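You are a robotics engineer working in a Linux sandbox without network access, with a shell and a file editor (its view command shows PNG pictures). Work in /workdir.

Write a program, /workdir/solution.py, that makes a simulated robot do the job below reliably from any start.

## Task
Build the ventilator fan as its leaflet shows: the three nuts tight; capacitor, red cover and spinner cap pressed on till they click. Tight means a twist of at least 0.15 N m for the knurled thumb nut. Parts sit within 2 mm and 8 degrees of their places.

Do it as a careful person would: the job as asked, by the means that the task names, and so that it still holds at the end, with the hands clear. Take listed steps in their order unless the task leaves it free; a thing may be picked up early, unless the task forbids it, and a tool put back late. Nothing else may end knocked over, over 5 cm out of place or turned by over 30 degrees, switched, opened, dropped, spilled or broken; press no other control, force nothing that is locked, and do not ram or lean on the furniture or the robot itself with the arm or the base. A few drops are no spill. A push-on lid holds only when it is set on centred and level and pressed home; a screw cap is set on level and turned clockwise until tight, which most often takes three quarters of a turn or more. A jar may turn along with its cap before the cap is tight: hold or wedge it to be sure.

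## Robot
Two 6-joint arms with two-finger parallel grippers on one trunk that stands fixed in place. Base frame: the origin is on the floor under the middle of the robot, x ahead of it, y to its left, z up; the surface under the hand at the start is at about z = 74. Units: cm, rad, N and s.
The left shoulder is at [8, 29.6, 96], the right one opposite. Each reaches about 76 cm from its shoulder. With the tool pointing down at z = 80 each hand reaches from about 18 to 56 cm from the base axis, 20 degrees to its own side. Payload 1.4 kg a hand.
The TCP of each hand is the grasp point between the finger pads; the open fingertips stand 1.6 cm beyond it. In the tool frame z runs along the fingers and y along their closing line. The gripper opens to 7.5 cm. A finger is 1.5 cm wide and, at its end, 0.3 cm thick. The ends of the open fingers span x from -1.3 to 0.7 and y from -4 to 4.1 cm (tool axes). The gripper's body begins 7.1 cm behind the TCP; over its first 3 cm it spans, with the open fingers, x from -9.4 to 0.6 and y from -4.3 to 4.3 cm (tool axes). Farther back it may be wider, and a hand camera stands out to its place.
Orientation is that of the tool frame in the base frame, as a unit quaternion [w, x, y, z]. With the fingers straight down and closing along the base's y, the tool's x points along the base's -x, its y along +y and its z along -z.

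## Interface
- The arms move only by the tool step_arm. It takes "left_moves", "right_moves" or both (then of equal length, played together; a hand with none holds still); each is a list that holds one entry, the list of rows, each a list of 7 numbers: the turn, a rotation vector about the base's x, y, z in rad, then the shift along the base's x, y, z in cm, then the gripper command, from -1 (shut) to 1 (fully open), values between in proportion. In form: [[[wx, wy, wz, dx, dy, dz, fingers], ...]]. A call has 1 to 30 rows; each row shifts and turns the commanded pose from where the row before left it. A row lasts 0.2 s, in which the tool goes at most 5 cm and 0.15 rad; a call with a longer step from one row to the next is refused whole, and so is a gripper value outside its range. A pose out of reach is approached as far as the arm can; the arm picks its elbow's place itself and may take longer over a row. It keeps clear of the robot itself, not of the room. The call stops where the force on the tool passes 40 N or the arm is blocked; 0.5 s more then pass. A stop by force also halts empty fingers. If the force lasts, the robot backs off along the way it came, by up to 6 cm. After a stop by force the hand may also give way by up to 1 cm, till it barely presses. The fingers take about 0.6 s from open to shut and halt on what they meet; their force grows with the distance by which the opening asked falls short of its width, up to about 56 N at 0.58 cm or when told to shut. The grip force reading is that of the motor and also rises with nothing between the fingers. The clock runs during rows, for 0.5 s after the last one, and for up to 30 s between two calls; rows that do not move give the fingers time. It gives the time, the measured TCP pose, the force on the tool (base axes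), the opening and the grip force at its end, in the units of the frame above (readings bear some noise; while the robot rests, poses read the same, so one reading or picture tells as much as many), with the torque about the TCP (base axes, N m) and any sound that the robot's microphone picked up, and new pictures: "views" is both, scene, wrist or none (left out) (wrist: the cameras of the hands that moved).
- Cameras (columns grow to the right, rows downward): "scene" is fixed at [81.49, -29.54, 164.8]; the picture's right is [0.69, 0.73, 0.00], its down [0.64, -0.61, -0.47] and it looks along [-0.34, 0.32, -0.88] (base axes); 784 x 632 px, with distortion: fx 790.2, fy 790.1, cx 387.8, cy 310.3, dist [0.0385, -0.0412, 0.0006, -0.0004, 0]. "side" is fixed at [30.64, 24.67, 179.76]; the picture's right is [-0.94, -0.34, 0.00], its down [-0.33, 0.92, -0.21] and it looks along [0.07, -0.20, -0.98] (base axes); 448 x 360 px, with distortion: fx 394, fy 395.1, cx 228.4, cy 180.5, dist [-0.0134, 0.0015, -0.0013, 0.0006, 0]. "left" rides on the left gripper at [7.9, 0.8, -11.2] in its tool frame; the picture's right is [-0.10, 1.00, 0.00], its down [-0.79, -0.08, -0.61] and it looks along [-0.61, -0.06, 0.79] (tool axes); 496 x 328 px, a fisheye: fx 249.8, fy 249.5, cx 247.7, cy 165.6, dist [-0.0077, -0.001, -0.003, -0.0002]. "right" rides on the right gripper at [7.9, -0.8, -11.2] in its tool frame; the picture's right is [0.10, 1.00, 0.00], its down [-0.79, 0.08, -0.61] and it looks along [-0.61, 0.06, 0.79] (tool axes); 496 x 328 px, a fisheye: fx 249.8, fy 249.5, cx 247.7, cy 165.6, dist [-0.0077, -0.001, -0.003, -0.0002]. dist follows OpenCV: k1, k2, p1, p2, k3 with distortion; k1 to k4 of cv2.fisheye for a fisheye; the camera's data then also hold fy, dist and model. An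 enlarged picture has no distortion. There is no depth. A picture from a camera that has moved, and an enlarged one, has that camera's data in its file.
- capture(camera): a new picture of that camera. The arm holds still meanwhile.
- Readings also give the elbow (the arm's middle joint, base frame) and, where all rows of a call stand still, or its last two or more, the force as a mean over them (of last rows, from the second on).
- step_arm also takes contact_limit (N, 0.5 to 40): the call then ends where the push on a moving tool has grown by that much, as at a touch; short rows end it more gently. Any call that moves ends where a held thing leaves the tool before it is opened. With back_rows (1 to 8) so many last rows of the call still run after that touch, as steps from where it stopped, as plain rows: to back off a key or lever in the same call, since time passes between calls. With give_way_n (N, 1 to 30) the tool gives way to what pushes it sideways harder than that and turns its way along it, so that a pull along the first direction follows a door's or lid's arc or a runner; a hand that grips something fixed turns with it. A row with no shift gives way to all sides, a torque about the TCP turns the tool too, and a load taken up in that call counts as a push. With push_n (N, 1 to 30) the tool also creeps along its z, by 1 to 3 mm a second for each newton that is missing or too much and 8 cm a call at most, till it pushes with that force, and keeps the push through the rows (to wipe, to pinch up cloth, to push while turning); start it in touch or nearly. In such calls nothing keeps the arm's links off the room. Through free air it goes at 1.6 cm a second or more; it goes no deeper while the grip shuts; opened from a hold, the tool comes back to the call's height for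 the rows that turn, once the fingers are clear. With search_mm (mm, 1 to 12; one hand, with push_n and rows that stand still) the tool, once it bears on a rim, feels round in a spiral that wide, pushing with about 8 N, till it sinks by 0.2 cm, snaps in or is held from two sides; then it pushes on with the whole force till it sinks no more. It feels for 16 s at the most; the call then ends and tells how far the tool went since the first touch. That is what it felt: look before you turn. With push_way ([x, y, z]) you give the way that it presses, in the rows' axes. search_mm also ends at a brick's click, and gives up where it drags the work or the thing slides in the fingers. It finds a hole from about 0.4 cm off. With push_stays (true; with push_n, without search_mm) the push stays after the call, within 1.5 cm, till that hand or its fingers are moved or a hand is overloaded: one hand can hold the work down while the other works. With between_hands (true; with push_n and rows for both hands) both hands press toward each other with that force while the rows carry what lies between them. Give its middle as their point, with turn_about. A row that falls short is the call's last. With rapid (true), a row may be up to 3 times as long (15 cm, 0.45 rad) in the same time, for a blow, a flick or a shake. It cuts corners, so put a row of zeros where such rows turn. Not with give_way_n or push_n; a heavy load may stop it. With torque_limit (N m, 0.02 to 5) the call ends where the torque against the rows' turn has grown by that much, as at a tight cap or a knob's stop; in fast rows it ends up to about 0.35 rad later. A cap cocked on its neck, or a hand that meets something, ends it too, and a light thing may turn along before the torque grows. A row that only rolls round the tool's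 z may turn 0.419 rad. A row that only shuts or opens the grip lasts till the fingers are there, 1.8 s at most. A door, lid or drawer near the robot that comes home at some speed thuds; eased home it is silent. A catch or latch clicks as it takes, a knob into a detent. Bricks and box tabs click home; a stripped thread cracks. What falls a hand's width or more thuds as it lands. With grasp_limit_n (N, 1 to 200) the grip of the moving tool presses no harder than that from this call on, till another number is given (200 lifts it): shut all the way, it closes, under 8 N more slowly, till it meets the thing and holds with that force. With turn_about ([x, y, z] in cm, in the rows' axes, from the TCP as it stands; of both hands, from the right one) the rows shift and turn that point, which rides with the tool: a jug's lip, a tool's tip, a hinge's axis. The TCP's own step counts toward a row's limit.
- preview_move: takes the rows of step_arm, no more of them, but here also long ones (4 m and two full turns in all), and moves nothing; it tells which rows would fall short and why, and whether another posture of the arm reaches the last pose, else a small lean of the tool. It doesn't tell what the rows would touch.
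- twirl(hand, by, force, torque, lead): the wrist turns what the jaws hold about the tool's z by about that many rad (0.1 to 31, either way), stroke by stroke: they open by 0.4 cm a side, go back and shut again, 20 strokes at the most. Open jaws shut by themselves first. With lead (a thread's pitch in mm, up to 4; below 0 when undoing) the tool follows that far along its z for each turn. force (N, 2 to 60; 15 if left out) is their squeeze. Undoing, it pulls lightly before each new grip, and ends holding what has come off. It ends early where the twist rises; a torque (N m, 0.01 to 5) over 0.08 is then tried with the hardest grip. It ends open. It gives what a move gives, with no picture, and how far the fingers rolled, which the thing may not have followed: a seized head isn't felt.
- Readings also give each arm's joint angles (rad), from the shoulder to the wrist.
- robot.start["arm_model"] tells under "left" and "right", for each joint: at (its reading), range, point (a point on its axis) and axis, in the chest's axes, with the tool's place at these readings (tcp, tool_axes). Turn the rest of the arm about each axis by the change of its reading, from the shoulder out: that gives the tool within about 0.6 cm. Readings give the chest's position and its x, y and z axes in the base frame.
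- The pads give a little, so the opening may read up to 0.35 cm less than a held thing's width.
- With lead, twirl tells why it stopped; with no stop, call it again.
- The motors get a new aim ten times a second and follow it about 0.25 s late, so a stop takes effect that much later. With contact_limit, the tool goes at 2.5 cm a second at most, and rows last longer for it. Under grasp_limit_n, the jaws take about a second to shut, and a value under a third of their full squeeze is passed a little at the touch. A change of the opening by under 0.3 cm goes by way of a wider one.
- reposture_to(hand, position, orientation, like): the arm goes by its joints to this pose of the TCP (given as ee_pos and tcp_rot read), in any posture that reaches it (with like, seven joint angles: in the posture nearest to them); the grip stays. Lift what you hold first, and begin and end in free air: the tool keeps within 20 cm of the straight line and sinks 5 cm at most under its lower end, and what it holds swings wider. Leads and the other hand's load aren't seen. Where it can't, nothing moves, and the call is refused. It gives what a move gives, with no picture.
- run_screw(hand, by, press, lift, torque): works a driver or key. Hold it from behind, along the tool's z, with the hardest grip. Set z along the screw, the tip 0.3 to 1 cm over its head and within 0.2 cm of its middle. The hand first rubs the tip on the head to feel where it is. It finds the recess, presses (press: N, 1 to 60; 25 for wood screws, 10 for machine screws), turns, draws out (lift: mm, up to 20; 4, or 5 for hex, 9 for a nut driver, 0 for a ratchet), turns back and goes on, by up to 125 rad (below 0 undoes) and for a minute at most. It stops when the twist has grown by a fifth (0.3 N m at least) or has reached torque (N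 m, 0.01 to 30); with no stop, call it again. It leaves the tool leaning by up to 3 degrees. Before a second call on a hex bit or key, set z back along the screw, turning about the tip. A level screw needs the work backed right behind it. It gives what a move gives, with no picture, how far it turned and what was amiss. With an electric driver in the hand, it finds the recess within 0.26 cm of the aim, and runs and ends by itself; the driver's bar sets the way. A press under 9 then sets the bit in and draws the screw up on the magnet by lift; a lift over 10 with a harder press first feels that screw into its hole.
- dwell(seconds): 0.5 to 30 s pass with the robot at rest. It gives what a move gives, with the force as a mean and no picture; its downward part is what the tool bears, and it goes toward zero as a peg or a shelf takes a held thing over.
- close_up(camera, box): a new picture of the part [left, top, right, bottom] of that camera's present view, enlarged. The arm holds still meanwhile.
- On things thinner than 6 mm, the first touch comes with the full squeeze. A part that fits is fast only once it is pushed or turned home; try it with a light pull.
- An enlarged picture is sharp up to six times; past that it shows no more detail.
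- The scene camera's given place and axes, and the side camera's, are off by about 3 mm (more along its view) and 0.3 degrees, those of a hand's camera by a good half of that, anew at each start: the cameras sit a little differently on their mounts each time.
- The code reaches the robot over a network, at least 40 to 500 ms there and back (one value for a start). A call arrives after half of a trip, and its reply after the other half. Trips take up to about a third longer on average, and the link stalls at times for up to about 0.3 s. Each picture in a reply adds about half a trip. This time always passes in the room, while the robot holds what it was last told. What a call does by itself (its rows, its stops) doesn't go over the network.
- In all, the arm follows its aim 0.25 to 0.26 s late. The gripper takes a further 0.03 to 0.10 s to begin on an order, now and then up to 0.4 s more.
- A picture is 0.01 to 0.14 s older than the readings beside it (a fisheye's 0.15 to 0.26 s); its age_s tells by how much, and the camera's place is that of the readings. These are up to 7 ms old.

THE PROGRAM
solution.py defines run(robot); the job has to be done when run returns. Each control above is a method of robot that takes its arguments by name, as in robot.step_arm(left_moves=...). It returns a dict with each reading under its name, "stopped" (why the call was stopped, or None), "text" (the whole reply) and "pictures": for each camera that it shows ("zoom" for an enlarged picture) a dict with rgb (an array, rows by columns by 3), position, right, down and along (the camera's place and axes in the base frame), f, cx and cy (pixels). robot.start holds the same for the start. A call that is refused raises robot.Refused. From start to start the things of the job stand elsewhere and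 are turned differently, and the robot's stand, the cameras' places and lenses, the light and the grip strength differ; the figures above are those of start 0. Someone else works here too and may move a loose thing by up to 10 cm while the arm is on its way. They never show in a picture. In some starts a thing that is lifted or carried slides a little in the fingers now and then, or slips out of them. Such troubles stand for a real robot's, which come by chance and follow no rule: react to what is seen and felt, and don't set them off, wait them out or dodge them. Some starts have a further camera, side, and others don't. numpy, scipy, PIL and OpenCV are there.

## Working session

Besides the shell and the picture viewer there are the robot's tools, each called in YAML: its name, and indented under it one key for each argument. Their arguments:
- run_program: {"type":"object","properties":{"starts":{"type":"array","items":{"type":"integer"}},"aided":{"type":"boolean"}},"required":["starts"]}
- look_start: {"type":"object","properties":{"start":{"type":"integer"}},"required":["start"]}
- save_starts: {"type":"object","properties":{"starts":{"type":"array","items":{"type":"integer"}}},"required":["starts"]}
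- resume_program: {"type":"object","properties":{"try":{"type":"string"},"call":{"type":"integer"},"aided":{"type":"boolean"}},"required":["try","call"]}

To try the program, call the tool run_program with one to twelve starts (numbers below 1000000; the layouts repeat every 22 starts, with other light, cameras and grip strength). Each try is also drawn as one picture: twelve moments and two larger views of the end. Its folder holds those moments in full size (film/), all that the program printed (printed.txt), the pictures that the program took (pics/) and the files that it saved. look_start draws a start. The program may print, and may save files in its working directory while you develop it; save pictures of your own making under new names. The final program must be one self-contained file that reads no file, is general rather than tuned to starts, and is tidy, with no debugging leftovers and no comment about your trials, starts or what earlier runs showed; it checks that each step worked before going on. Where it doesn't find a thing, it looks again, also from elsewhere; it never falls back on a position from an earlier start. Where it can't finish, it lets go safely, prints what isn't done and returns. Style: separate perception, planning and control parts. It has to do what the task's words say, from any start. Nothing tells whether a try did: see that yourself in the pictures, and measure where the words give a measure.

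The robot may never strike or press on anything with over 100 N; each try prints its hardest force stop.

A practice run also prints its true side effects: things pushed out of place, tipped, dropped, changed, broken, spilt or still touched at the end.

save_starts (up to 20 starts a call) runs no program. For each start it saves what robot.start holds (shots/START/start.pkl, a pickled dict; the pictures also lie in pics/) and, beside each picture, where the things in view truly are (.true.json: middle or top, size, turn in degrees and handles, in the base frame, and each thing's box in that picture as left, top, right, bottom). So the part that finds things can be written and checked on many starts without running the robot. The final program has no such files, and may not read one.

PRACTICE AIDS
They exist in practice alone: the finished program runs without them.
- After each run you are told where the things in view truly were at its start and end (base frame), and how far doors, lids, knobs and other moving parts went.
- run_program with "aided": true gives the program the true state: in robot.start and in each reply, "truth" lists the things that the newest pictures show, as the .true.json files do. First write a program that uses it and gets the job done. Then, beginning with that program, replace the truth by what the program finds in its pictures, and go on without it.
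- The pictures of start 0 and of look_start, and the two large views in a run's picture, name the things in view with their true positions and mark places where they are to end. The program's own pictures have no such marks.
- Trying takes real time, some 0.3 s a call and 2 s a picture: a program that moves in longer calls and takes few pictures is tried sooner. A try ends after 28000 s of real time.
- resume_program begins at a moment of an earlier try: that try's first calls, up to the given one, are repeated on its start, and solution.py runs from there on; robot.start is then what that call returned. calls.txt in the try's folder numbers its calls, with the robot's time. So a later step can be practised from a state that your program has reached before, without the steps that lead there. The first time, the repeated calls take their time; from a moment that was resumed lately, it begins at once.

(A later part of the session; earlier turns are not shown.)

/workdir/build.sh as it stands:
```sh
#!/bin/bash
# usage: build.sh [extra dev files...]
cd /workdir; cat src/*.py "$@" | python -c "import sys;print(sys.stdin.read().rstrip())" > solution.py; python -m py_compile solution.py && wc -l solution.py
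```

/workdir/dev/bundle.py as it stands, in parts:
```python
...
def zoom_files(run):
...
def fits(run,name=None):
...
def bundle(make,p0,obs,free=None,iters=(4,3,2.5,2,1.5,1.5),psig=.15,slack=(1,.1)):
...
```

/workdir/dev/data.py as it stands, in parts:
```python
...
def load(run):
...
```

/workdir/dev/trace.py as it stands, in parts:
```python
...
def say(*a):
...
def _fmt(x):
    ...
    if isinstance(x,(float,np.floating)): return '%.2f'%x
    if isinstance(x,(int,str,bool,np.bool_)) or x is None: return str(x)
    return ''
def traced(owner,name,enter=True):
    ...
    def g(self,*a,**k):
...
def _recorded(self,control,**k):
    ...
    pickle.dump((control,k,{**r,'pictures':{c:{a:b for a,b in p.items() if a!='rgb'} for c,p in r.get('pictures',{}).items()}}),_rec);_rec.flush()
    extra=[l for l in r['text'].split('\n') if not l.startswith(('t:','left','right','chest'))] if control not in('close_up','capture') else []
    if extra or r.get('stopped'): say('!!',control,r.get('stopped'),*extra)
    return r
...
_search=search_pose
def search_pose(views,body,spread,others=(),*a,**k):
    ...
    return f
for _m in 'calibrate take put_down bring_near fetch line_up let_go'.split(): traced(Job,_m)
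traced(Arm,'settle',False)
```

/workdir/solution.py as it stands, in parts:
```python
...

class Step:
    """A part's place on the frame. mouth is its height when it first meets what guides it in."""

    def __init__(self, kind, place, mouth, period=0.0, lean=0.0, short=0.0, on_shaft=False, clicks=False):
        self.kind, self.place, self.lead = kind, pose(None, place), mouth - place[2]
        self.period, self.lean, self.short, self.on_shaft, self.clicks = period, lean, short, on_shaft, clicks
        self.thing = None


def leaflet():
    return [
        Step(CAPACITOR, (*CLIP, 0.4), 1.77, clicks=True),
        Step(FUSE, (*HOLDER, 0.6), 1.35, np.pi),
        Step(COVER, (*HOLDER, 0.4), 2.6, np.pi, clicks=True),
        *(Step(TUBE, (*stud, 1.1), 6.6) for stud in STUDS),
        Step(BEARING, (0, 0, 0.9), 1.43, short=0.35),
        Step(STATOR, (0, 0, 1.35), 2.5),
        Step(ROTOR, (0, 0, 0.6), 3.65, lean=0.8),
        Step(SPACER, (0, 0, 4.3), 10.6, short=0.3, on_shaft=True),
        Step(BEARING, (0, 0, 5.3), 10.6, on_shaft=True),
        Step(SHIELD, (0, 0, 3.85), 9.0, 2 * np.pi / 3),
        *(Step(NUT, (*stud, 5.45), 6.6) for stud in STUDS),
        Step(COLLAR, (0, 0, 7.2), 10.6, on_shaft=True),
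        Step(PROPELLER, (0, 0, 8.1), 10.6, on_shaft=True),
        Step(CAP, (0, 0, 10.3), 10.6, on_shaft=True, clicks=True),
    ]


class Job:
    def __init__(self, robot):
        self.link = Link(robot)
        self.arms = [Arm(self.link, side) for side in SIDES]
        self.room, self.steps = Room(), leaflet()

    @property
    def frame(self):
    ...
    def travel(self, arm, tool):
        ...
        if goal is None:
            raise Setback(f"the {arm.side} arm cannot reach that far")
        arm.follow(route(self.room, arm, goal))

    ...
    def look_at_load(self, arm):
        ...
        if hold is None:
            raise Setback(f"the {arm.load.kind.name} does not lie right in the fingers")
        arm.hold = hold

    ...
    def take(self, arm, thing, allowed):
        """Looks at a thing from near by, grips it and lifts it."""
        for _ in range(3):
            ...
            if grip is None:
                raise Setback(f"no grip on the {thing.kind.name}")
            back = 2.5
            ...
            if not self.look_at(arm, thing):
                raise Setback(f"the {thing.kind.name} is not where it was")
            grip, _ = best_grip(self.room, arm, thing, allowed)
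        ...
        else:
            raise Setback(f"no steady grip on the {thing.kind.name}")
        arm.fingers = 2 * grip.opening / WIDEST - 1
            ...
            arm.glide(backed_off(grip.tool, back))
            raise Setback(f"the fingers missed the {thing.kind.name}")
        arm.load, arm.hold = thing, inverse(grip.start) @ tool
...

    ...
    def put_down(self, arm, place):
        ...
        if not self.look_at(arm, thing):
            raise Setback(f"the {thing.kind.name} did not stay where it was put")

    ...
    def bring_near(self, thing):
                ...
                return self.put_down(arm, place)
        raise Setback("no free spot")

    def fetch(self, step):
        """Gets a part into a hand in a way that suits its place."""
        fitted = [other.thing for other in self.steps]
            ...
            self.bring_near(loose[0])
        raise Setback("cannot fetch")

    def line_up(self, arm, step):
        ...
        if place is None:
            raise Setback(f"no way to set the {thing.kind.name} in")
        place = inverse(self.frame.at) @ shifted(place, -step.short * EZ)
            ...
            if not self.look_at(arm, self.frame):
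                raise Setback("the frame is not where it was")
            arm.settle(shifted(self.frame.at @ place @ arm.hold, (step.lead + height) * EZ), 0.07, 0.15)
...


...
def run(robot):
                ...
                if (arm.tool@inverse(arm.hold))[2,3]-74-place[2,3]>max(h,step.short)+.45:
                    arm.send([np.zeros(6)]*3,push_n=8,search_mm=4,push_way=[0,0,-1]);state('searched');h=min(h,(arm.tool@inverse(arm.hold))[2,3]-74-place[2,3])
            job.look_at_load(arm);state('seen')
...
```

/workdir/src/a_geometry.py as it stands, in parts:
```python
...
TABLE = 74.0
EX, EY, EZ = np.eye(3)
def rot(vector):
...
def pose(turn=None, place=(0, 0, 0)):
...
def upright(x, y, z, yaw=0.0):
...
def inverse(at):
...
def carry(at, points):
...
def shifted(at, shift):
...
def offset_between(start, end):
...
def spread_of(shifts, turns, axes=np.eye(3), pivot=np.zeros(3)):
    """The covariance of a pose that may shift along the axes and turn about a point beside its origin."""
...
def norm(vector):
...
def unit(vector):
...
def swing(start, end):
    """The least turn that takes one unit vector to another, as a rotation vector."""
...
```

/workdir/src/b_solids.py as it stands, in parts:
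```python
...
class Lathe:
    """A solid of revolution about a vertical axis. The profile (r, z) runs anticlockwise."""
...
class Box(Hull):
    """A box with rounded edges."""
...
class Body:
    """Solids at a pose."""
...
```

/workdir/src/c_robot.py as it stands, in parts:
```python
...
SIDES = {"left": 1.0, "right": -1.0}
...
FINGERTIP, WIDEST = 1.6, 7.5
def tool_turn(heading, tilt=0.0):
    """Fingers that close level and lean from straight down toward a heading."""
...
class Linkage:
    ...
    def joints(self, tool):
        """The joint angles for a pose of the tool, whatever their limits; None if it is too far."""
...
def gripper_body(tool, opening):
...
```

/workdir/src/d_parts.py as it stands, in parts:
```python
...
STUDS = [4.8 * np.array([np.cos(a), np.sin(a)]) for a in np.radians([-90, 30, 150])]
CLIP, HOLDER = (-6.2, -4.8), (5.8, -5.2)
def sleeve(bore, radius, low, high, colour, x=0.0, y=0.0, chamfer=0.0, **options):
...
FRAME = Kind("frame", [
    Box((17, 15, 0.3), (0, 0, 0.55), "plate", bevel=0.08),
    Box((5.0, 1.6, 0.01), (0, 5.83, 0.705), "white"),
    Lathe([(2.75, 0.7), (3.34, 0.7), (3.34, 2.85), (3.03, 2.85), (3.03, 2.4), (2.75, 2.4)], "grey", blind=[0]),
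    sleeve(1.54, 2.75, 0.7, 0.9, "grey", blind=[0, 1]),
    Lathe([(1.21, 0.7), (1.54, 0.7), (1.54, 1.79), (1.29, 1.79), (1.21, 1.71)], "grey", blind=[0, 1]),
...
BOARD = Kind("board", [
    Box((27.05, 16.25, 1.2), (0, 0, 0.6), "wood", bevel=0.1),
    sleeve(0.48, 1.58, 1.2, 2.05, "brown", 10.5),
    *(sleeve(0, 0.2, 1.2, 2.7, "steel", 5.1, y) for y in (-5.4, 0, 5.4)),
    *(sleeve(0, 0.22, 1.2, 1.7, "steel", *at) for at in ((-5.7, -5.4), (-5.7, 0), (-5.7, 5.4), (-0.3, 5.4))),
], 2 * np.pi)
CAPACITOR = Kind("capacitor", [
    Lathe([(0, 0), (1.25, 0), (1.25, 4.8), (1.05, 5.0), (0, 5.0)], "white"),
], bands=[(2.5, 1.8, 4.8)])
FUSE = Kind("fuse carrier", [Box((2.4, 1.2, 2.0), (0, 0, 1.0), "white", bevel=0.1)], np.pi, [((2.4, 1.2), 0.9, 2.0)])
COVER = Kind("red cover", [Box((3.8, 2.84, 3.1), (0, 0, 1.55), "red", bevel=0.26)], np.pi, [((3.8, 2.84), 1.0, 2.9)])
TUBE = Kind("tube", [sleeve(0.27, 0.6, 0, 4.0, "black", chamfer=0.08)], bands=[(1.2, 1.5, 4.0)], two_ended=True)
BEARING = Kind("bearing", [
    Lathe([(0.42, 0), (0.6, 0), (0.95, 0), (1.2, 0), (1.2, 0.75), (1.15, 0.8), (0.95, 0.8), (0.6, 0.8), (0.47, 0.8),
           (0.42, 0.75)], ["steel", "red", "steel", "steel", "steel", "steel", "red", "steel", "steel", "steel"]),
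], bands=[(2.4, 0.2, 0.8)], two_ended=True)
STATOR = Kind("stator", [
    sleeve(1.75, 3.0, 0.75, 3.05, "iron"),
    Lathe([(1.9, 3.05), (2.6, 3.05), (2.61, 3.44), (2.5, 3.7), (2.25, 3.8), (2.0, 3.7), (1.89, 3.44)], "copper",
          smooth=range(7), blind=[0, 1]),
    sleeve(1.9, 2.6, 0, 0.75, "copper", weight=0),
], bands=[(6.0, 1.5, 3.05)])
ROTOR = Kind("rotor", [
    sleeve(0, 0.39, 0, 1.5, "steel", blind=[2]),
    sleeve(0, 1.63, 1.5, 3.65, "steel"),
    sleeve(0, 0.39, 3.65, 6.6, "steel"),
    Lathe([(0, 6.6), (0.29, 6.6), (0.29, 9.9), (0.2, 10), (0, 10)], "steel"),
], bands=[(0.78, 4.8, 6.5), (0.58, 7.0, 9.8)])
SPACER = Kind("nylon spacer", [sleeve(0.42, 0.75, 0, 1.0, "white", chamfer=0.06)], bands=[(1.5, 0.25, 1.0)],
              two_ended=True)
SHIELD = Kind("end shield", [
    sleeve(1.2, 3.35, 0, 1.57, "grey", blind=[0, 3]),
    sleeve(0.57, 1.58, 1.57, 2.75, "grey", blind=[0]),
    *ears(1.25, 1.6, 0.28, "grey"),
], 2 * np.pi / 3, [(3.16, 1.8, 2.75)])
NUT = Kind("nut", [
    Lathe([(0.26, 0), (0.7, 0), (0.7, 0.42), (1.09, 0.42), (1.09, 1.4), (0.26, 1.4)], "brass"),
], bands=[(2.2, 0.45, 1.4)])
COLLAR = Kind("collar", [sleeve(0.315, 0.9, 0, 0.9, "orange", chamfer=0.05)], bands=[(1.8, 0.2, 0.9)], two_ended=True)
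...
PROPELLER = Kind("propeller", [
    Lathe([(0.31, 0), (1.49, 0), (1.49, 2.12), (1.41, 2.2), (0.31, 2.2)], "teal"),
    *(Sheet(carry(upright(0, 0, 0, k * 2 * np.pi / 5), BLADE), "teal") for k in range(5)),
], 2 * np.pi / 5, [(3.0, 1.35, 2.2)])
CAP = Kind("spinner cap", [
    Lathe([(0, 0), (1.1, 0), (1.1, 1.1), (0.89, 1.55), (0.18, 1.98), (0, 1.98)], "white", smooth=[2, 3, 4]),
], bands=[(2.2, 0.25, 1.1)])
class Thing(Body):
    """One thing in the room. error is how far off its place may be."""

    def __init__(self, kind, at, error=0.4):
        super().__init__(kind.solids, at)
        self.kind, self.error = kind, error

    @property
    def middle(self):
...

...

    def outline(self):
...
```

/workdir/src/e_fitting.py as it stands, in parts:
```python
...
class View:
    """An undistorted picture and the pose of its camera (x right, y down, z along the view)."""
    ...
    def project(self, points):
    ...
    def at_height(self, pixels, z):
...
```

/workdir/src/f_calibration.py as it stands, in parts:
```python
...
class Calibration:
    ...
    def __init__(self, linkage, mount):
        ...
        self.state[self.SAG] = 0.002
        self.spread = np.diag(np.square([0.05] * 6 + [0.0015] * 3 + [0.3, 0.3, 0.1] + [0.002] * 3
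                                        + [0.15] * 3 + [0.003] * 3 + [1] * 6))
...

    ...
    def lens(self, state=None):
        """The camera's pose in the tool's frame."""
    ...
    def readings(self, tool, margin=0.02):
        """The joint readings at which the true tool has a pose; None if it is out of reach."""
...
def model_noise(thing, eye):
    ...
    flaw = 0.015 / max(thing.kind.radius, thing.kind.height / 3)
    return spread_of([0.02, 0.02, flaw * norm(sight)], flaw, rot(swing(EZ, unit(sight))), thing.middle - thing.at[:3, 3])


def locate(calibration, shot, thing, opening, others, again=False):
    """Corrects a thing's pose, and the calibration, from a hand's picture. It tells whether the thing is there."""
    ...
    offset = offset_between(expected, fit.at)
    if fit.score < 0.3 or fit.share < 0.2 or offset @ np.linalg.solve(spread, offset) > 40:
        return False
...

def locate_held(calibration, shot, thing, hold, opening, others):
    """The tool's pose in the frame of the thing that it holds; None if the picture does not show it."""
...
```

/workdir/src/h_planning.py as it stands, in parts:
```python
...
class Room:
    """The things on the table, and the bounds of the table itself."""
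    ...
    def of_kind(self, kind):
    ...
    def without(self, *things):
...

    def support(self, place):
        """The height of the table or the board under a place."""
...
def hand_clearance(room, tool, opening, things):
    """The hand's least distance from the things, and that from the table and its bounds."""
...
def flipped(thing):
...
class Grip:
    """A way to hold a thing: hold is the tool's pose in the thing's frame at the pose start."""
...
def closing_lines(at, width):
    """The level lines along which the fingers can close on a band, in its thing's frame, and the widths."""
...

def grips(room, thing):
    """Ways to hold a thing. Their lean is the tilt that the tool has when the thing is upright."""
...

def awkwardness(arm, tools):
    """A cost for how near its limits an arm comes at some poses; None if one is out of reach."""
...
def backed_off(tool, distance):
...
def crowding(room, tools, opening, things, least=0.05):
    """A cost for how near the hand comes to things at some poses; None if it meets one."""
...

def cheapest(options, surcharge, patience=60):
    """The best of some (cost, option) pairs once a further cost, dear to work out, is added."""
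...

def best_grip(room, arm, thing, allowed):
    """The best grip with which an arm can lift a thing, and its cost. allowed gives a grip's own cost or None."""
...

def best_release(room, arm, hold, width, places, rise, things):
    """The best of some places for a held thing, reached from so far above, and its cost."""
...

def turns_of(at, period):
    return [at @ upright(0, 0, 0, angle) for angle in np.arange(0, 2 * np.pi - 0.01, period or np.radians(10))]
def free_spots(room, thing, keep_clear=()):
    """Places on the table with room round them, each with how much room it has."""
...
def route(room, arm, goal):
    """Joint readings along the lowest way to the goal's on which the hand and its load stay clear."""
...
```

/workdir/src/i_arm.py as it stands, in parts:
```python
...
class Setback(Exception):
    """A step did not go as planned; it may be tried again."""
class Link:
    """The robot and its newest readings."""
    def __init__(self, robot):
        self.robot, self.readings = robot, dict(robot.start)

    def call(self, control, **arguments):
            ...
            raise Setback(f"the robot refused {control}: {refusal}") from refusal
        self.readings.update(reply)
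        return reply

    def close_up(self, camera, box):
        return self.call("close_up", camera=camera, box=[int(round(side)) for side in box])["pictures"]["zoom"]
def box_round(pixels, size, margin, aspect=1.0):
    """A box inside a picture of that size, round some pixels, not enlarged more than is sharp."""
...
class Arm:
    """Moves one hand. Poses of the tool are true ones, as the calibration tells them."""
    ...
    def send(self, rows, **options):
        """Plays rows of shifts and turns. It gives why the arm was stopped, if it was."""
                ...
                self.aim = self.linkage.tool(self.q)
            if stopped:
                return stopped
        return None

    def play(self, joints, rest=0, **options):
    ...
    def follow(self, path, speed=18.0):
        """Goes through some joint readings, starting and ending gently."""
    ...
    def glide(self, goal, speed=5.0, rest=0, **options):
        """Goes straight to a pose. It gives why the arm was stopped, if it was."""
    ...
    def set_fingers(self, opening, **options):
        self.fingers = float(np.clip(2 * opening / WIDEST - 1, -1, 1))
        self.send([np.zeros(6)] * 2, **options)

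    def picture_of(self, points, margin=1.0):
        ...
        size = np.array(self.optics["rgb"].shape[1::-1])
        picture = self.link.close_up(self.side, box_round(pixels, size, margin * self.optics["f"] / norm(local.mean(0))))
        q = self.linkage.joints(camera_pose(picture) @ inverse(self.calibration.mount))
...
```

```bash
cd /workdir
python - <<'E'
s=open('src/d_parts.py').read()
s=s.replace('''Lathe([(0, 0), (1.25, 0), (1.25, 4.8), (1.05, 5.0), (0, 5.0)], "white"),
], bands=[(2.5, 1.8, 4.8)])''','''Lathe([(0, 0), (1.26, 0), (1.26, 4.83), (1.12, 5.0), (0, 5.0)], "white"),
], bands=[(2.5, 2.2, 4.8)])''')
s=s.replace('''Box((3.8, 2.84, 3.1), (0, 0, 1.55), "red", bevel=0.26)], np.pi, [((3.8, 2.84), 1.0, 2.9)])''','''Box((3.9, 2.9, 3.1), (0, 0, 1.55), "red", bevel=0.25)], np.pi, [((3.9, 2.9), 1.0, 2.9)])''')
s=s.replace('''[((2.4, 1.2), 0.9, 2.0)]''','''[((2.4, 1.2), 0.85, 2.0)]''')
s=s.replace('''bands=[(2.4, 0.2, 0.8)]''','''bands=[(2.4, 0.3, 0.8)]''')
s=s.replace('''sleeve(1.75, 3.0, 0.75, 3.05, "iron")''','''sleeve(1.75, 3.0, 0.78, 3.02, "iron")''')
s=s.replace('''bands=[(6.0, 1.5, 3.05)])''','''bands=[(6.0, 1.6, 3.0)], two_ended=True)''')
s=s.replace('''bands=[(0.78, 4.8, 6.5), (0.58, 7.0, 9.8)]''','''bands=[(0.78, 4.9, 6.5), (0.58, 7.0, 9.8)]''')
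s+='''class Step:
    """A part's place on the frame.

    gates are its heights where it meets what guides it in. lean is how far the hand may lean, short how
    far over its seat the fingers must leave it, and rim the opening at which they can press on its top.
    """

    def __init__(self, kind, place, gates, rim, period=0.0, lean=0.0, short=0.0, on_shaft=False, clicks=False):
        self.kind, self.place, self.gates = kind, pose(None, place), [gate - place[2] for gate in gates]
        self.rim, self.period, self.lean, self.short = rim, period, lean, short
        self.on_shaft, self.clicks = on_shaft, clicks
        self.thing = None


def leaflet():
    foot, tip = 0.95, 10.95
    return [
        Step(CAPACITOR, (*CLIP, 0.8), [2.1], 0.6, clicks=True),
        Step(FUSE, (*HOLDER, 1.1), [1.67], 0.2, np.pi),
        Step(COVER, (*HOLDER, 0.7), [3.1, 1.67], 1.0, np.pi, clicks=True),
        *(Step(TUBE, (*stud, 1.4), [6.65], 0.7) for stud in STUDS),
        Step(BEARING, (0, 0, 1.2), [1.79], 1.5, short=0.28),
        Step(STATOR, (0, 0, 1.62), [2.85, 2.07], 4.3),
        Step(ROTOR, (0, 0, foot), [5.4, 3.7], 1.4, lean=0.9),
        Step(SPACER, (0, 0, foot + 3.65), [tip], 1.0, on_shaft=True),
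        Step(BEARING, (0, 0, foot + 4.65), [tip], 1.5, on_shaft=True),
        Step(SHIELD, (0, 0, 4.15), [tip, 5.42], 2.0, 2 * np.pi / 3),
        *(Step(NUT, (*stud, 5.75), [6.65], 1.2) for stud in STUDS),
        Step(COLLAR, (0, 0, foot + 6.6), [tip], 1.0, on_shaft=True),
        Step(PROPELLER, (0, 0, foot + 7.5), [tip], 1.6, on_shaft=True),
        Step(CAP, (0, 0, foot + 9.7), [tip], 0.2, on_shaft=True, clicks=True),
    ]


'''
open('src/d_parts.py','w').write(s)

s=open('src/f_calibration.py').read()
s=s.replace("[0.3, 0.3, 0.1] + [0.002] * 3","[0.6, 0.6, 0.15] + [0.002] * 3")
s=s.replace('''    return spread_of([0.02, 0.02, flaw * norm(sight)], flaw, rot(swing(EZ, unit(sight))), thing.middle - thing.at[:3, 3])''','''    axes = rot(swing(EZ, unit(sight)))
    return spread_of([0.02, 0.02, flaw * norm(sight)], flaw, axes, thing.middle - thing.at[:3, 3])''')
s=s.replace("fit.score < 0.3 or fit.share < 0.2","fit.score < 0.2 or fit.share < 0.15")
a=s.index('def locate_held')
s=s[:a]+'''def sight(calibration, shot, body, spread, opening, others):
    """Fits a body to a hand's picture and leaves the calibration as it is."""
    picture, q = shot
    tool = calibration.tool(q)
    return search_pose([View(picture, tool @ calibration.lens())], body, spread, [gripper_body(tool, opening), *others])


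def locate_held(calibration, shot, thing, hold, opening, others):
    """The tool's pose in the frame of the thing that it holds; None if the picture does not show it."""
    tool = calibration.tool(shot[1])
    expected = tool @ inverse(hold)
    pinch = carry(tool, EZ) - expected[:3, 3]
    spread = spread_of([0.15, 0.1, 0.15], [0.01, 0.06, 0.01], tool[:3, :3], pinch)
    fit = sight(calibration, shot, Body(thing.solids, expected), spread, opening, others)
    return inverse(fit.at) @ tool if fit.score > 0.17 else None


'''
open('src/f_calibration.py','w').write(s)

s=open('src/h_planning.py').read()
a=s.index('def grips(');b=s.index('def awkwardness')
s=s[:a]+'''def grips(room, thing, leans):
    """Ways to hold a thing. Their lean is the tilt that the tool has when the thing is upright."""
    starts = [thing.at] + [flipped(thing)] * thing.kind.two_ended
    floor = min(thing.outline()[:, 2].min(), room.support(thing.middle))
    for at, (band, low, high) in itertools.product(starts, thing.kind.bands):
        for (line, width), lean in itertools.product(closing_lines(at, band), leans):
            turn = tool_turn(np.arctan2(-line[0], line[1]), lean)
            sine, _, cosine = -(at[:3, :3] @ turn)[2]
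            if cosine < 0.55:
                continue
            depth = np.clip((high - low) / 2, 0.25, 0.9)
            lowest = min(low + depth * max(0, np.cos(lean)) + 0.58 * abs(np.sin(lean)), high - 0.15)
            for height in [lowest] + [high - 0.45] * int(lean < -0.3 and high - lowest > 0.7):
                room_below = carry(at, EZ * height)[2] - floor - 0.17
                beyond = min(depth, (room_below - 0.58 * abs(sine)) / cosine)
                yield Grip(at, pose(turn, EZ * height - turn[:, 2] * (FINGERTIP - beyond)), width, lean)


'''+s[b:]
a=s.index('def best_grip(');b=s.index('def best_release')
s=s[:a]+'''def best_grip(room, arm, thing, leans, own_cost):
    """The best grip with which an arm can lift a thing, and its cost. own_cost gives None for a useless grip."""
    others, options = room.without(thing), []
    if norm((thing.middle - arm.linkage.base)[:2]) < 74:
        for grip in grips(room, thing, leans):
            if arm.linkage.joints(grip.tool) is not None and (cost := own_cost(grip)) is not None:
                options.append((cost, grip))

    def surcharge(grip):
        reach = awkwardness(arm, [grip.tool, shifted(grip.tool, 1.5 * EZ), backed_off(grip.tool, 4)])
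        if reach is None or hand_clearance(room, grip.tool, grip.width + 0.4, [thing])[0] < 0:
            return None
        way_in = [backed_off(grip.tool, distance) for distance in (0, 1.5, 3)]
        for spare, extra in ((1.6, 0.0), (1.0, 0.4), (0.6, 1.0)):
            grip.opening = min(grip.width + spare, WIDEST)
            if (cost := crowding(room, way_in, grip.opening, others)) is not None:
                return reach + cost + extra
        return None

    return cheapest(options, surcharge)


'''+s[b:]
s=s.replace("def cheapest(options, surcharge, patience=60):","def cheapest(options, surcharge, patience=100):")
s=s.replace('''def turns_of(at, period):''','''def widest_opening(room, tool, width, things):
    """How far the fingers can open from a width, there and on their way out."""
    for spare in (1.6, 1.2, 0.8):
        opening = min(width + spare, WIDEST)
        if all(hand_clearance(room, backed_off(tool, back), opening, things)[0] > 0.2 for back in (0, 1.5)):
            return opening
    return min(width + 0.5, WIDEST)


def way_out(room, tool, thing):
    """How far the hand must back off till its fingers are past a thing."""
    for distance in np.arange(2.0, 12, 0.5):
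        if hand_clearance(room, backed_off(tool, distance), 0, [thing])[0] > 1.2:
            return distance
    return 12.0


def turns_of(at, period):''')
open('src/h_planning.py','w').write(s)

s=open('src/i_arm.py').read()
s=s.replace('''        self.robot, self.readings = robot, dict(robot.start)
''','''        self.robot, self.readings, self.snaps = robot, dict(robot.start), 0
''').replace('''        self.readings.update(reply)
''','''        self.readings.update(reply)
        self.snaps += any(line.startswith("heard") and ("snap" in line or "click" in line)
                          for line in reply["text"].splitlines())
''')
s=s.replace('''            if stopped:
                return stopped
        return None
''','''            if stopped and self.load and "left the tool" in stopped:
                raise Setback(f"the {self.load.kind.name} slipped out of the fingers")
            if stopped:
                return stopped
        return None
''')
s=s.replace('''        self.send([np.zeros(6)] * 2, **options)
''','''        self.send([np.zeros(6)] * 3, **options)

    def push(self, force, seconds, **options):
        """Pushes straight down, then eases off to a light touch."""
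        self.send([np.zeros(6)] * round(seconds / 0.2), push_n=force, push_way=[0, 0, -1], **options)
        self.send([np.zeros(6)] * 10, push_n=1, push_way=[0, 0, -1])
''')
s=s.replace('''        picture = self.link.close_up(self.side, box_round(pixels, size, margin * self.optics["f"] / norm(local.mean(0))))''','''        margin *= self.optics["f"] / norm(local.mean(0))
        picture = self.link.close_up(self.side, box_round(pixels, size, margin))''')
open('src/i_arm.py','w').write(s)
E
cat > src/j_job.py <<'E'
# ======================================================================================
# Control: looking, taking and putting down
# ======================================================================================

PARKED = {"left": np.array([0.0, -0.45, 1.9, 1.5, 1.571, 0]), "right": np.array([0.6, -0.45, 1.9, 1.5, 1.571, 0])}


def degrees(first, last, step=5):
    return np.radians(np.arange(first, last + 1, step))


class Bench:
    """Both arms at the table."""

    def __init__(self, robot):
        self.link = Link(robot)
        self.arms = [Arm(self.link, side) for side in SIDES]
        self.room = Room()

    def park(self, arm):
        if np.abs(arm.q - PARKED[arm.side]).max() > 0.1:
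            arm.follow(route(self.room, arm, PARKED[arm.side]))

    def travel(self, arm, tool):
        for other in self.arms:
            if other is not arm:
                self.park(other)
        goal = arm.calibration.readings(tool, 0)
        if goal is None:
            raise Setback(f"the {arm.side} arm cannot reach that far")
        arm.follow(route(self.room, arm, goal))

    def in_view(self, arm, *besides):
        if arm.load:
            arm.load.at = arm.tool @ inverse(arm.hold)
        return [thing for thing in self.room.without(*besides) if norm(thing.middle - arm.tool[:3, 3]) < 30]

    def look_at(self, arm, thing, again=False):
        """Corrects a thing's pose, and that of all that is fitted to it. It tells whether the thing is there."""
        shot, before = arm.picture_of(thing.outline(), 0.8 + 2 * thing.error), thing.at
        found = locate(arm.calibration, shot, thing, arm.opening, self.in_view(arm, thing), again)
        for part in thing.fitted:
            part.at = thing.at @ inverse(before) @ part.at
        return found

    def sight(self, arm, thing, spread):
        shot = arm.picture_of(thing.outline(), 0.8)
        return sight(arm.calibration, shot, thing, spread, arm.opening, self.in_view(arm, thing))

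    def look_at_load(self, arm):
        others = self.in_view(arm, arm.load)
        shot = arm.picture_of(arm.load.outline(), 0.6)
        hold = locate_held(arm.calibration, shot, arm.load, arm.hold, arm.opening, others)
        if hold is None:
            raise Setback(f"the {arm.load.kind.name} does not lie right in the fingers")
        arm.hold = hold

    def calibrate(self, arm, landmark):
        """Looks at a thing from several sides."""
        way = (landmark.middle - arm.linkage.base) * [1, 1, 0]
        bearing, seen = np.arctan2(way[1], way[0]), 0
        for swerve, tilt, distance in ((0, 0.1, 32), (1.1, 0, 28), (-1.1, 0, 28), (0, 0.6, 30)):
            turn = tool_turn(bearing + swerve, tilt)
            aimed = arm.calibration.lens()[:3, 3] + distance * np.array([-0.35, 0, 0.94])
            tool = pose(turn, landmark.at[:3, 3] - turn @ aimed)
            tools = [shifted(tool, EZ * max(0, 89 - tool[2, 3]) - pull * unit(way)) for pull in range(0, 30, 2)]
            tool = next((tool for tool in tools if arm.calibration.readings(tool, 0.08) is not None), None)
            if tool is not None:
                self.travel(arm, tool)
                landmark.error = 0.15
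                seen += self.look_at(arm, landmark, again=seen > 0)
        if not seen:
            raise Setback(f"the hand does not see the {landmark.kind.name}")

    def take(self, arm, thing, leans, own_cost):
        """Looks at a thing from near by, grips it and lifts it."""
        grip, _ = best_grip(self.room, arm, thing, leans, own_cost)

        def near_by(option):
            cost = own_cost(option)
            return None if cost is None else cost + 2 * norm(offset_between(arm.tool, option.tool)[3:])

        for _ in range(3):
            if grip is None:
                raise Setback(f"no grip on the {thing.kind.name}")
            back = way_out(self.room, grip.tool, thing)
            arm.fingers = 2 * grip.opening / WIDEST - 1
            self.travel(arm, backed_off(grip.tool, back))
            if not self.look_at(arm, thing):
                raise Setback(f"the {thing.kind.name} is not where it was")
            grip, _ = best_grip(self.room, arm, thing, leans, near_by)
            if grip and norm(offset_between(arm.tool, backed_off(grip.tool, back)) * [1, 1, 1, 5, 5, 5]) < 2:
                break
        else:
            raise Setback(f"no steady grip on the {thing.kind.name}")
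        arm.fingers = 2 * grip.opening / WIDEST - 1
        arm.settle(backed_off(grip.tool, back - 0.8), 0.15, 0.3, 2)
        arm.glide(backed_off(grip.tool, 0.6))
        arm.settle(grip.tool, 0.09, 0.09)
        tool = arm.tool
        arm.set_fingers(0)
        if abs(arm.opening - grip.width + 0.1) > 0.35:
            arm.set_fingers(grip.opening)
            arm.glide(backed_off(grip.tool, back))
            raise Setback(f"the fingers missed the {thing.kind.name}")
        arm.load, arm.hold = thing, inverse(grip.start) @ tool
        arm.hold[:3, 3] -= arm.hold[:3, 1] * (arm.hold[:3, 1] @ arm.hold[:3, 3])
        arm.glide(shifted(tool, 1.5 * EZ), rest=1)
        self.look_at_load(arm)

    def let_go(self, arm):
        thing, tool = arm.load, arm.tool
        thing.at, arm.load = tool @ inverse(arm.hold), None
        arm.set_fingers(widest_opening(self.room, tool, arm.opening, self.room.without(thing)))
        self.withdraw(arm, tool, thing)

    def withdraw(self, arm, tool, thing):
        back = max(way_out(self.room, tool, other) for other in [thing, *self.room.around(thing)])
        if arm.glide(backed_off(tool, back), rest=1):
            arm.glide(backed_off(tool, back), rest=1)

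    def put_down(self, arm, place):
        thing = arm.load
        self.travel(arm, shifted(place @ arm.hold, 1.5 * EZ))
        self.look_at_load(arm)
        arm.settle(shifted(place @ arm.hold, 0.5 * EZ), 0.2, 0.2, 3)
        arm.glide(shifted(place @ arm.hold, -0.3 * EZ), 2.0, rest=1)
        self.let_go(arm)
        thing.at, thing.error = place, 0.25
        if not self.look_at(arm, thing):
            raise Setback(f"the {thing.kind.name} did not stay where it was put")


# ======================================================================================
# Control: the job
# ======================================================================================

class Job(Bench):
    def __init__(self, robot):
        super().__init__(robot)
        self.steps = leaflet()

    @property
    def frame(self):
        return self.room.of_kind(FRAME)[0]

    def bring_near(self, thing):
        arm = min(self.arms, key=lambda arm: norm(thing.middle - arm.linkage.base))
        self.take(arm, thing, degrees(-20, 55), lambda grip: abs(grip.lean))
        spots = sorted(free_spots(self.room, thing), key=lambda spot: abs(norm(spot[0] - arm.linkage.base[:2]) - 36) * 0.1 - min(spot[1], 5) + 0.05 * norm(spot[0] - self.frame.middle[:2]))
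        for spot, _ in spots[:20]:
            place, _ = best_release(self.room, arm, arm.hold, arm.opening, turns_of(upright(*spot, TABLE), 0), 1.5, self.room.without(thing))
            if place is not None:
                return self.put_down(arm, place)
        raise Setback("no free spot")

    def fetch(self, step):
        """Gets a part into a hand in a way that suits its place."""
        leans, own_cost = degrees(0, np.degrees(step.lean)), lambda grip: abs(grip.lean)
        for _ in range(4):
            loose = [thing for thing in self.room.of_kind(step.kind) if thing not in self.frame.fitted]
            options = [(best_grip(self.room, arm, thing, leans, own_cost)[1], arm, thing) for arm in self.arms for thing in loose]
            cost, arm, thing = min(options, key=lambda option: option[0])
            if np.isfinite(cost):
                self.take(arm, thing, leans, own_cost)
                return arm
            self.bring_near(loose[0])
        raise Setback("cannot fetch")

    def look_at_frame(self, arm):
        if not self.look_at(arm, self.frame):
            raise Setback("the frame is not where it was")

    def look_at_shaft(self, arm):
        """Finds how the rotor leans in its bearing."""
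        rotor = next(part for part in self.frame.fitted if part.kind is ROTOR)
        rotor.at = self.frame.at @ next(step.place for step in self.steps if step.kind is ROTOR)
        fit = self.sight(arm, rotor, spread_of([0.03, 0.03, 0.04], 0.025, pivot=0.7 * EZ))
        if fit.score > 0.15:
            rotor.at = fit.at

    def seat(self, step, place, height=0.0):
        """A part's pose so far over its place."""
        at = shifted(self.frame.at @ place, height * EZ)
        if step.on_shaft:
            rotor = next(part for part in self.frame.fitted if part.kind is ROTOR)
            at[:3, 3] = carry(rotor.at, EZ * (at[2, 3] - rotor.at[2, 3]))
        return at

    def height_over(self, arm, place):
        return (arm.tool @ inverse(arm.hold))[2, 3] - (self.frame.at @ place)[2, 3]

    def line_up(self, arm, step):
        """Brings the held part over its place. It gives that place in the frame's own axes."""
        thing, rise = arm.load, step.gates[0] + (2.5 if step.on_shaft else 1.5)
        places = [shifted(self.frame.at @ at, step.short * EZ) for at in turns_of(step.place, step.period)]
        if step.kind is NUT:
            places = [at for at in places if self.strokes_fit(arm, at @ arm.hold)]
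        place, _ = best_release(self.room, arm, arm.hold, arm.opening, places, rise, self.room.without(thing))
        if place is None:
            raise Setback(f"no way to set the {thing.kind.name} in")
        place = inverse(self.frame.at) @ shifted(place, -step.short * EZ)
        self.travel(arm, self.seat(step, place, rise) @ arm.hold)
        self.look_at_load(arm)
        self.look_at_frame(arm)
        if step.on_shaft:
            self.look_at_shaft(arm)
        return place

    def strokes_fit(self, arm, tool):
        tools = [tool @ upright(0, 0, 0, angle) for angle in np.arange(-0.4, 1.9, 0.25)]
        return awkwardness(arm, tools) is not None and crowding(self.room, tools, 3.2, self.room.of_kind(ROTOR), 0.4) is not None

    def lower(self, arm, step, place, height):
        """Lowers the held part to a height over its place, a little at a time. It tells whether it got there."""
        level = self.height_over(arm, place)
        stride = 0.9
        while True:
            level = max(level - stride, height)
            arm.glide(self.seat(step, place, level - 0.3) @ arm.hold, 3.0, rest=1)
            if self.height_over(arm, place) > level + 0.22:
                return False
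            if level == height:
                return True
            stride = 1.5

    def work_in(self, arm, step, place, height):
        """Lowers the held part, and feels for the way where it sticks."""
        for options in ({}, {}, {"search_mm": 4}, {"search_mm": 4}):
            if self.lower(arm, step, place, height):
                return True
            arm.push(6, 1.0, **options)
            if self.height_over(arm, place) < height + 0.22:
                return True
        return False

    def set_in(self, arm, step):
        """Lowers the held part into its place."""
        for _ in range(3):
            place = self.line_up(arm, step)
            snaps = self.link.snaps
            for gate, height in zip(step.gates, [gate + 0.6 for gate in step.gates[1:]] + [step.short]):
                arm.settle(self.seat(step, place, gate + 0.5) @ arm.hold, 0.1, 0.2, 3)
                self.look_at_frame(arm)
                arm.settle(self.seat(step, place, gate + 0.2) @ arm.hold, 0.06, 0.12)
                if step.kind is NUT:
                    return place
                if step.clicks and height == step.short:
                    height = max(gate - 0.55, 0)
                if not self.work_in(arm, step, place, height):
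                    break
            else:
                if step.clicks:
                    for force in (14, 22, 30):
                        if self.link.snaps == snaps:
                            arm.push(force, 2.4)
                return place
            arm.glide(self.seat(step, place, step.gates[0] + 1.0) @ arm.hold)
        raise Setback(f"the {step.kind.name} does not go in")

    def misfit(self, arm, step, place):
        """How far over its seat a part is seen, and its tilt; None if it is not seen there."""
        thing = step.thing
        self.look_at_frame(arm)
        thing.at = self.seat(step, place)
        fit = self.sight(arm, thing, spread_of([0.05, 0.05, 0.4], [0.06, 0.06, 0.03], pivot=thing.kind.middle))
        if fit.score < 0.17:
            return None
        seen = Thing(thing.kind, fit.at)
        return seen.middle[2] - thing.middle[2], seen.tilt


E
python - <<'E'
s=open('/workdir/src/d_parts.py').read()
s=s.replace('''        self.kind, self.error = kind, error
''','''        self.kind, self.error, self.fitted = kind, error, []
''').replace('''"""One thing in the room. error is how far off its place may be."""''','''"""One thing in the room. error is how far off its place may be; fitted are the parts that it bears."""''')
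open('/workdir/src/d_parts.py','w').write(s)
s=open('/workdir/src/h_planning.py').read()
s=s.replace('''    def support(self, place):''','''    def around(self, thing):
        """The things that stand in the same column as a thing."""
        return [other for other in self.without(thing) if norm((other.middle - thing.middle)[:2]) < 1]

    def support(self, place):''')
open('/workdir/src/h_planning.py','w').write(s)

s=open('/workdir/dev/trace.py').read()
s=s.replace("""extra=[l for l in r['text'].split('\\n') if not l.startswith(('t:','left','right','chest'))]""","""extra=[l[:300] for l in r['text'].split('\\n') if not l.startswith(('t:','left','right','chest','stops so far','stopped'))]""")
s=s.replace("""for _m in 'calibrate take put_down bring_near fetch line_up let_go'.split(): traced(Job,_m)
traced(Arm,'settle',False)""","""for _m in 'calibrate take put_down bring_near fetch line_up let_go set_in work_in press_home screw_on survey recover shift drag'.split():
    if hasattr(Job,_m): traced(Job,_m)
for _m in 'lower height_over misfit'.split():
    if hasattr(Job,_m): traced(Job,_m,False)
traced(Arm,'settle',False);traced(Arm,'push')
def _plain(v): return v.name if isinstance(v,Kind) else None
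def checkpoint(job,tag):
    class P(pickle.Pickler):
        def persistent_id(self,o):
            if o is job.link.robot: return ('robot',)
            if isinstance(o,type) and globals().get(o.__name__) is o: return ('class',o.__name__)
            if isinstance(o,Kind): return ('kind',o.name)
            for k in _ALL:
                if o is k.solids: return ('solids',k.name)
    with open('state_%s_%d.pkl'%(tag,_n[0]),'wb') as f: P(f).dump(job.__dict__)
_ALL=[v for v in list(globals().values()) if isinstance(v,Kind)]
def restore(path,robot):
    K={k.name:k for k in _ALL}
    class U(pickle.Unpickler):
        def persistent_load(self,p): return robot if p[0]=='robot' else globals()[p[1]] if p[0]=='class' else K[p[1]] if p[0]=='kind' else K[p[1]].solids
    job=Job.__new__(Job);job.__dict__=U(open(path,'rb')).load();_link[0]=job.link
    fresh=leaflet()
    for a,b in zip(fresh,job.steps): a.thing=b.thing
    job.steps=fresh
    return job""")
s=s.replace("    if isinstance(x,(int,str","    if isinstance(x,tuple): return ' '.join(map(_fmt,x))\n    if isinstance(x,(int,str")
open('/workdir/dev/trace.py','w').write(s)
E
cat > dev/exp.py <<'E'
RESUME=None
def truth(job,kind,near):
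    c=[t for t in job.link.readings.get('truth',[]) if KINDS.get(t['name'].split()[-1]) is kind]
    if c:
        t=min(c,key=lambda t:norm(np.array(t['centre'])-near));say('TRUE',kind.name,t['centre'],t['foot_top_z'],t['yaw'],'tilt',t['tilt'])
KINDS={'frame':FRAME,'tube':TUBE,'bearing':BEARING,'stator':STATOR,'rotor':ROTOR,'spacer':SPACER,'shield':SHIELD,'collar':COLLAR,'propeller':PROPELLER,'carrier':FUSE,'nut':NUT}
def begin(robot):
    job=Job(robot);room=job.room;room.left=50
    room.things=[Thing(KINDS[t['name'].split()[-1]],upright(*t['centre'][:2],t['foot_top_z'][0],np.radians(t['yaw']))) for t in robot.start['truth'] if t['name'].split()[-1] in KINDS]
    sc=View(pickle.load(open('/workdir/shots/0/start.pkl','rb'))['pictures']['scene'])
    room.things+=[Thing(BOARD,upright(52.3,26,74)),Thing(CAPACITOR,upright(*sc.at_height([473,112],76.5)[:2],74)),Thing(CAP,upright(*sc.at_height([631,233],75)[:2],74),.6),Thing(COVER,upright(*sc.at_height([175,422],75.6)[:2],74,0),.6)]
    cover=room.things[-1];job.park(job.arms[1]);s2=View(robot.start['pictures']['scene']);v=View(job.link.close_up('scene',box_round(s2.project(cover.outline()),s2.size,20,784/632)))
    cover.at=max((_search([v],Body(COVER.solids,cover.at@upright(0,0,0,a)),spread_of([.4,.4,.05],[.003,.003,.2])) for a in np.arange(10)*.314),key=lambda f:f.score).at
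    L,R=job.arms
    for arm in job.arms: job.calibrate(arm,job.frame)
    job.take(L,job.frame,degrees(0,40),lambda g:abs(g.lean))
    job.put_down(L,upright(36.5,-.2,74,-np.pi/2));truth(job,FRAME,0)
    return job
def run(robot):
    job=restore(RESUME,robot) if RESUME else begin(robot)
    for k,step in enumerate(job.steps):
        if step.thing: continue
        checkpoint(job,'s%d'%k)
        try:
            arm=job.fetch(step);thing=arm.load;place=job.set_in(arm,step)
            if step.kind is NUT:
                checkpoint(job,'n%d'%k);tool=arm.tool
                arm.push(3,1.4);job.height_over(arm,place);job.look_at_load(arm);job.height_over(arm,place)
                for it in range(5):
                    q0=arm.q;r=job.link.call('twirl',hand=arm.side,by=[3,12,31,31,31][it],force=20,torque=.25,lead=1.0);arm.aim=arm.linkage.tool(arm.q)
                    say('q',q0,arm.q,'w',arm.opening);job.height_over(arm,place)
                    arm.load=None;thing.at=job.seat(step,place,.4);job.look_at_frame(arm);f=job.sight(arm,thing,spread_of([.05,.05,.4],.03));truth(job,NUT,thing.middle);arm.load=thing
                    if 'tight' in r['text'] or 'rose' in r['text'] or r['stopped']: break
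            job.let_go(arm);step.thing=thing;job.frame.fitted.append(thing)
            job.misfit(arm,step,place);truth(job,step.kind,thing.middle)
        except Setback as e:
            print(e)
            if 'not where it was' in str(e) and 'frame' not in str(e):
                job.link.call('capture',camera='scene')
                T=[t for t in job.link.readings['truth'] if KINDS.get(t['name'].split()[-1]) is step.kind]
                say(T)
            break
    for arm in job.arms: job.park(arm)
E
./build.sh dev/trace.py dev/exp.py
```

```text
1648 solution.py
```

```bash
cd /workdir; python - <<'E'
s=open('dev/exp.py').read()
s=s.replace("""        checkpoint(job,'s%d'%k)
""","""        checkpoint(job,'s%d'%k)
        job.link.call('capture',camera='scene')
        T=[t for t in job.link.readings['truth'] if KINDS.get(t['name'].split()[-1]) is step.kind];mine=job.room.of_kind(step.kind)
        new=[t for t in T if all(norm(np.array(t['centre'])-m.middle)>1.8 for m in mine)];lost=[m for m in mine if m not in job.frame.fitted and all(norm(np.array(t['centre'])-m.middle)>1.8 for t in T)]
        for t in new:
            if lost: m=min(lost,key=lambda m:norm(np.array(t['centre'])-m.middle));m.at=upright(*t['centre'][:2],t['foot_top_z'][0],np.radians(t['yaw']));say('MOVED',m.kind.name)
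""")
open('dev/exp.py','w').write(s)
E
./build.sh dev/trace.py dev/exp.py
```

```text
1653 solution.py
```

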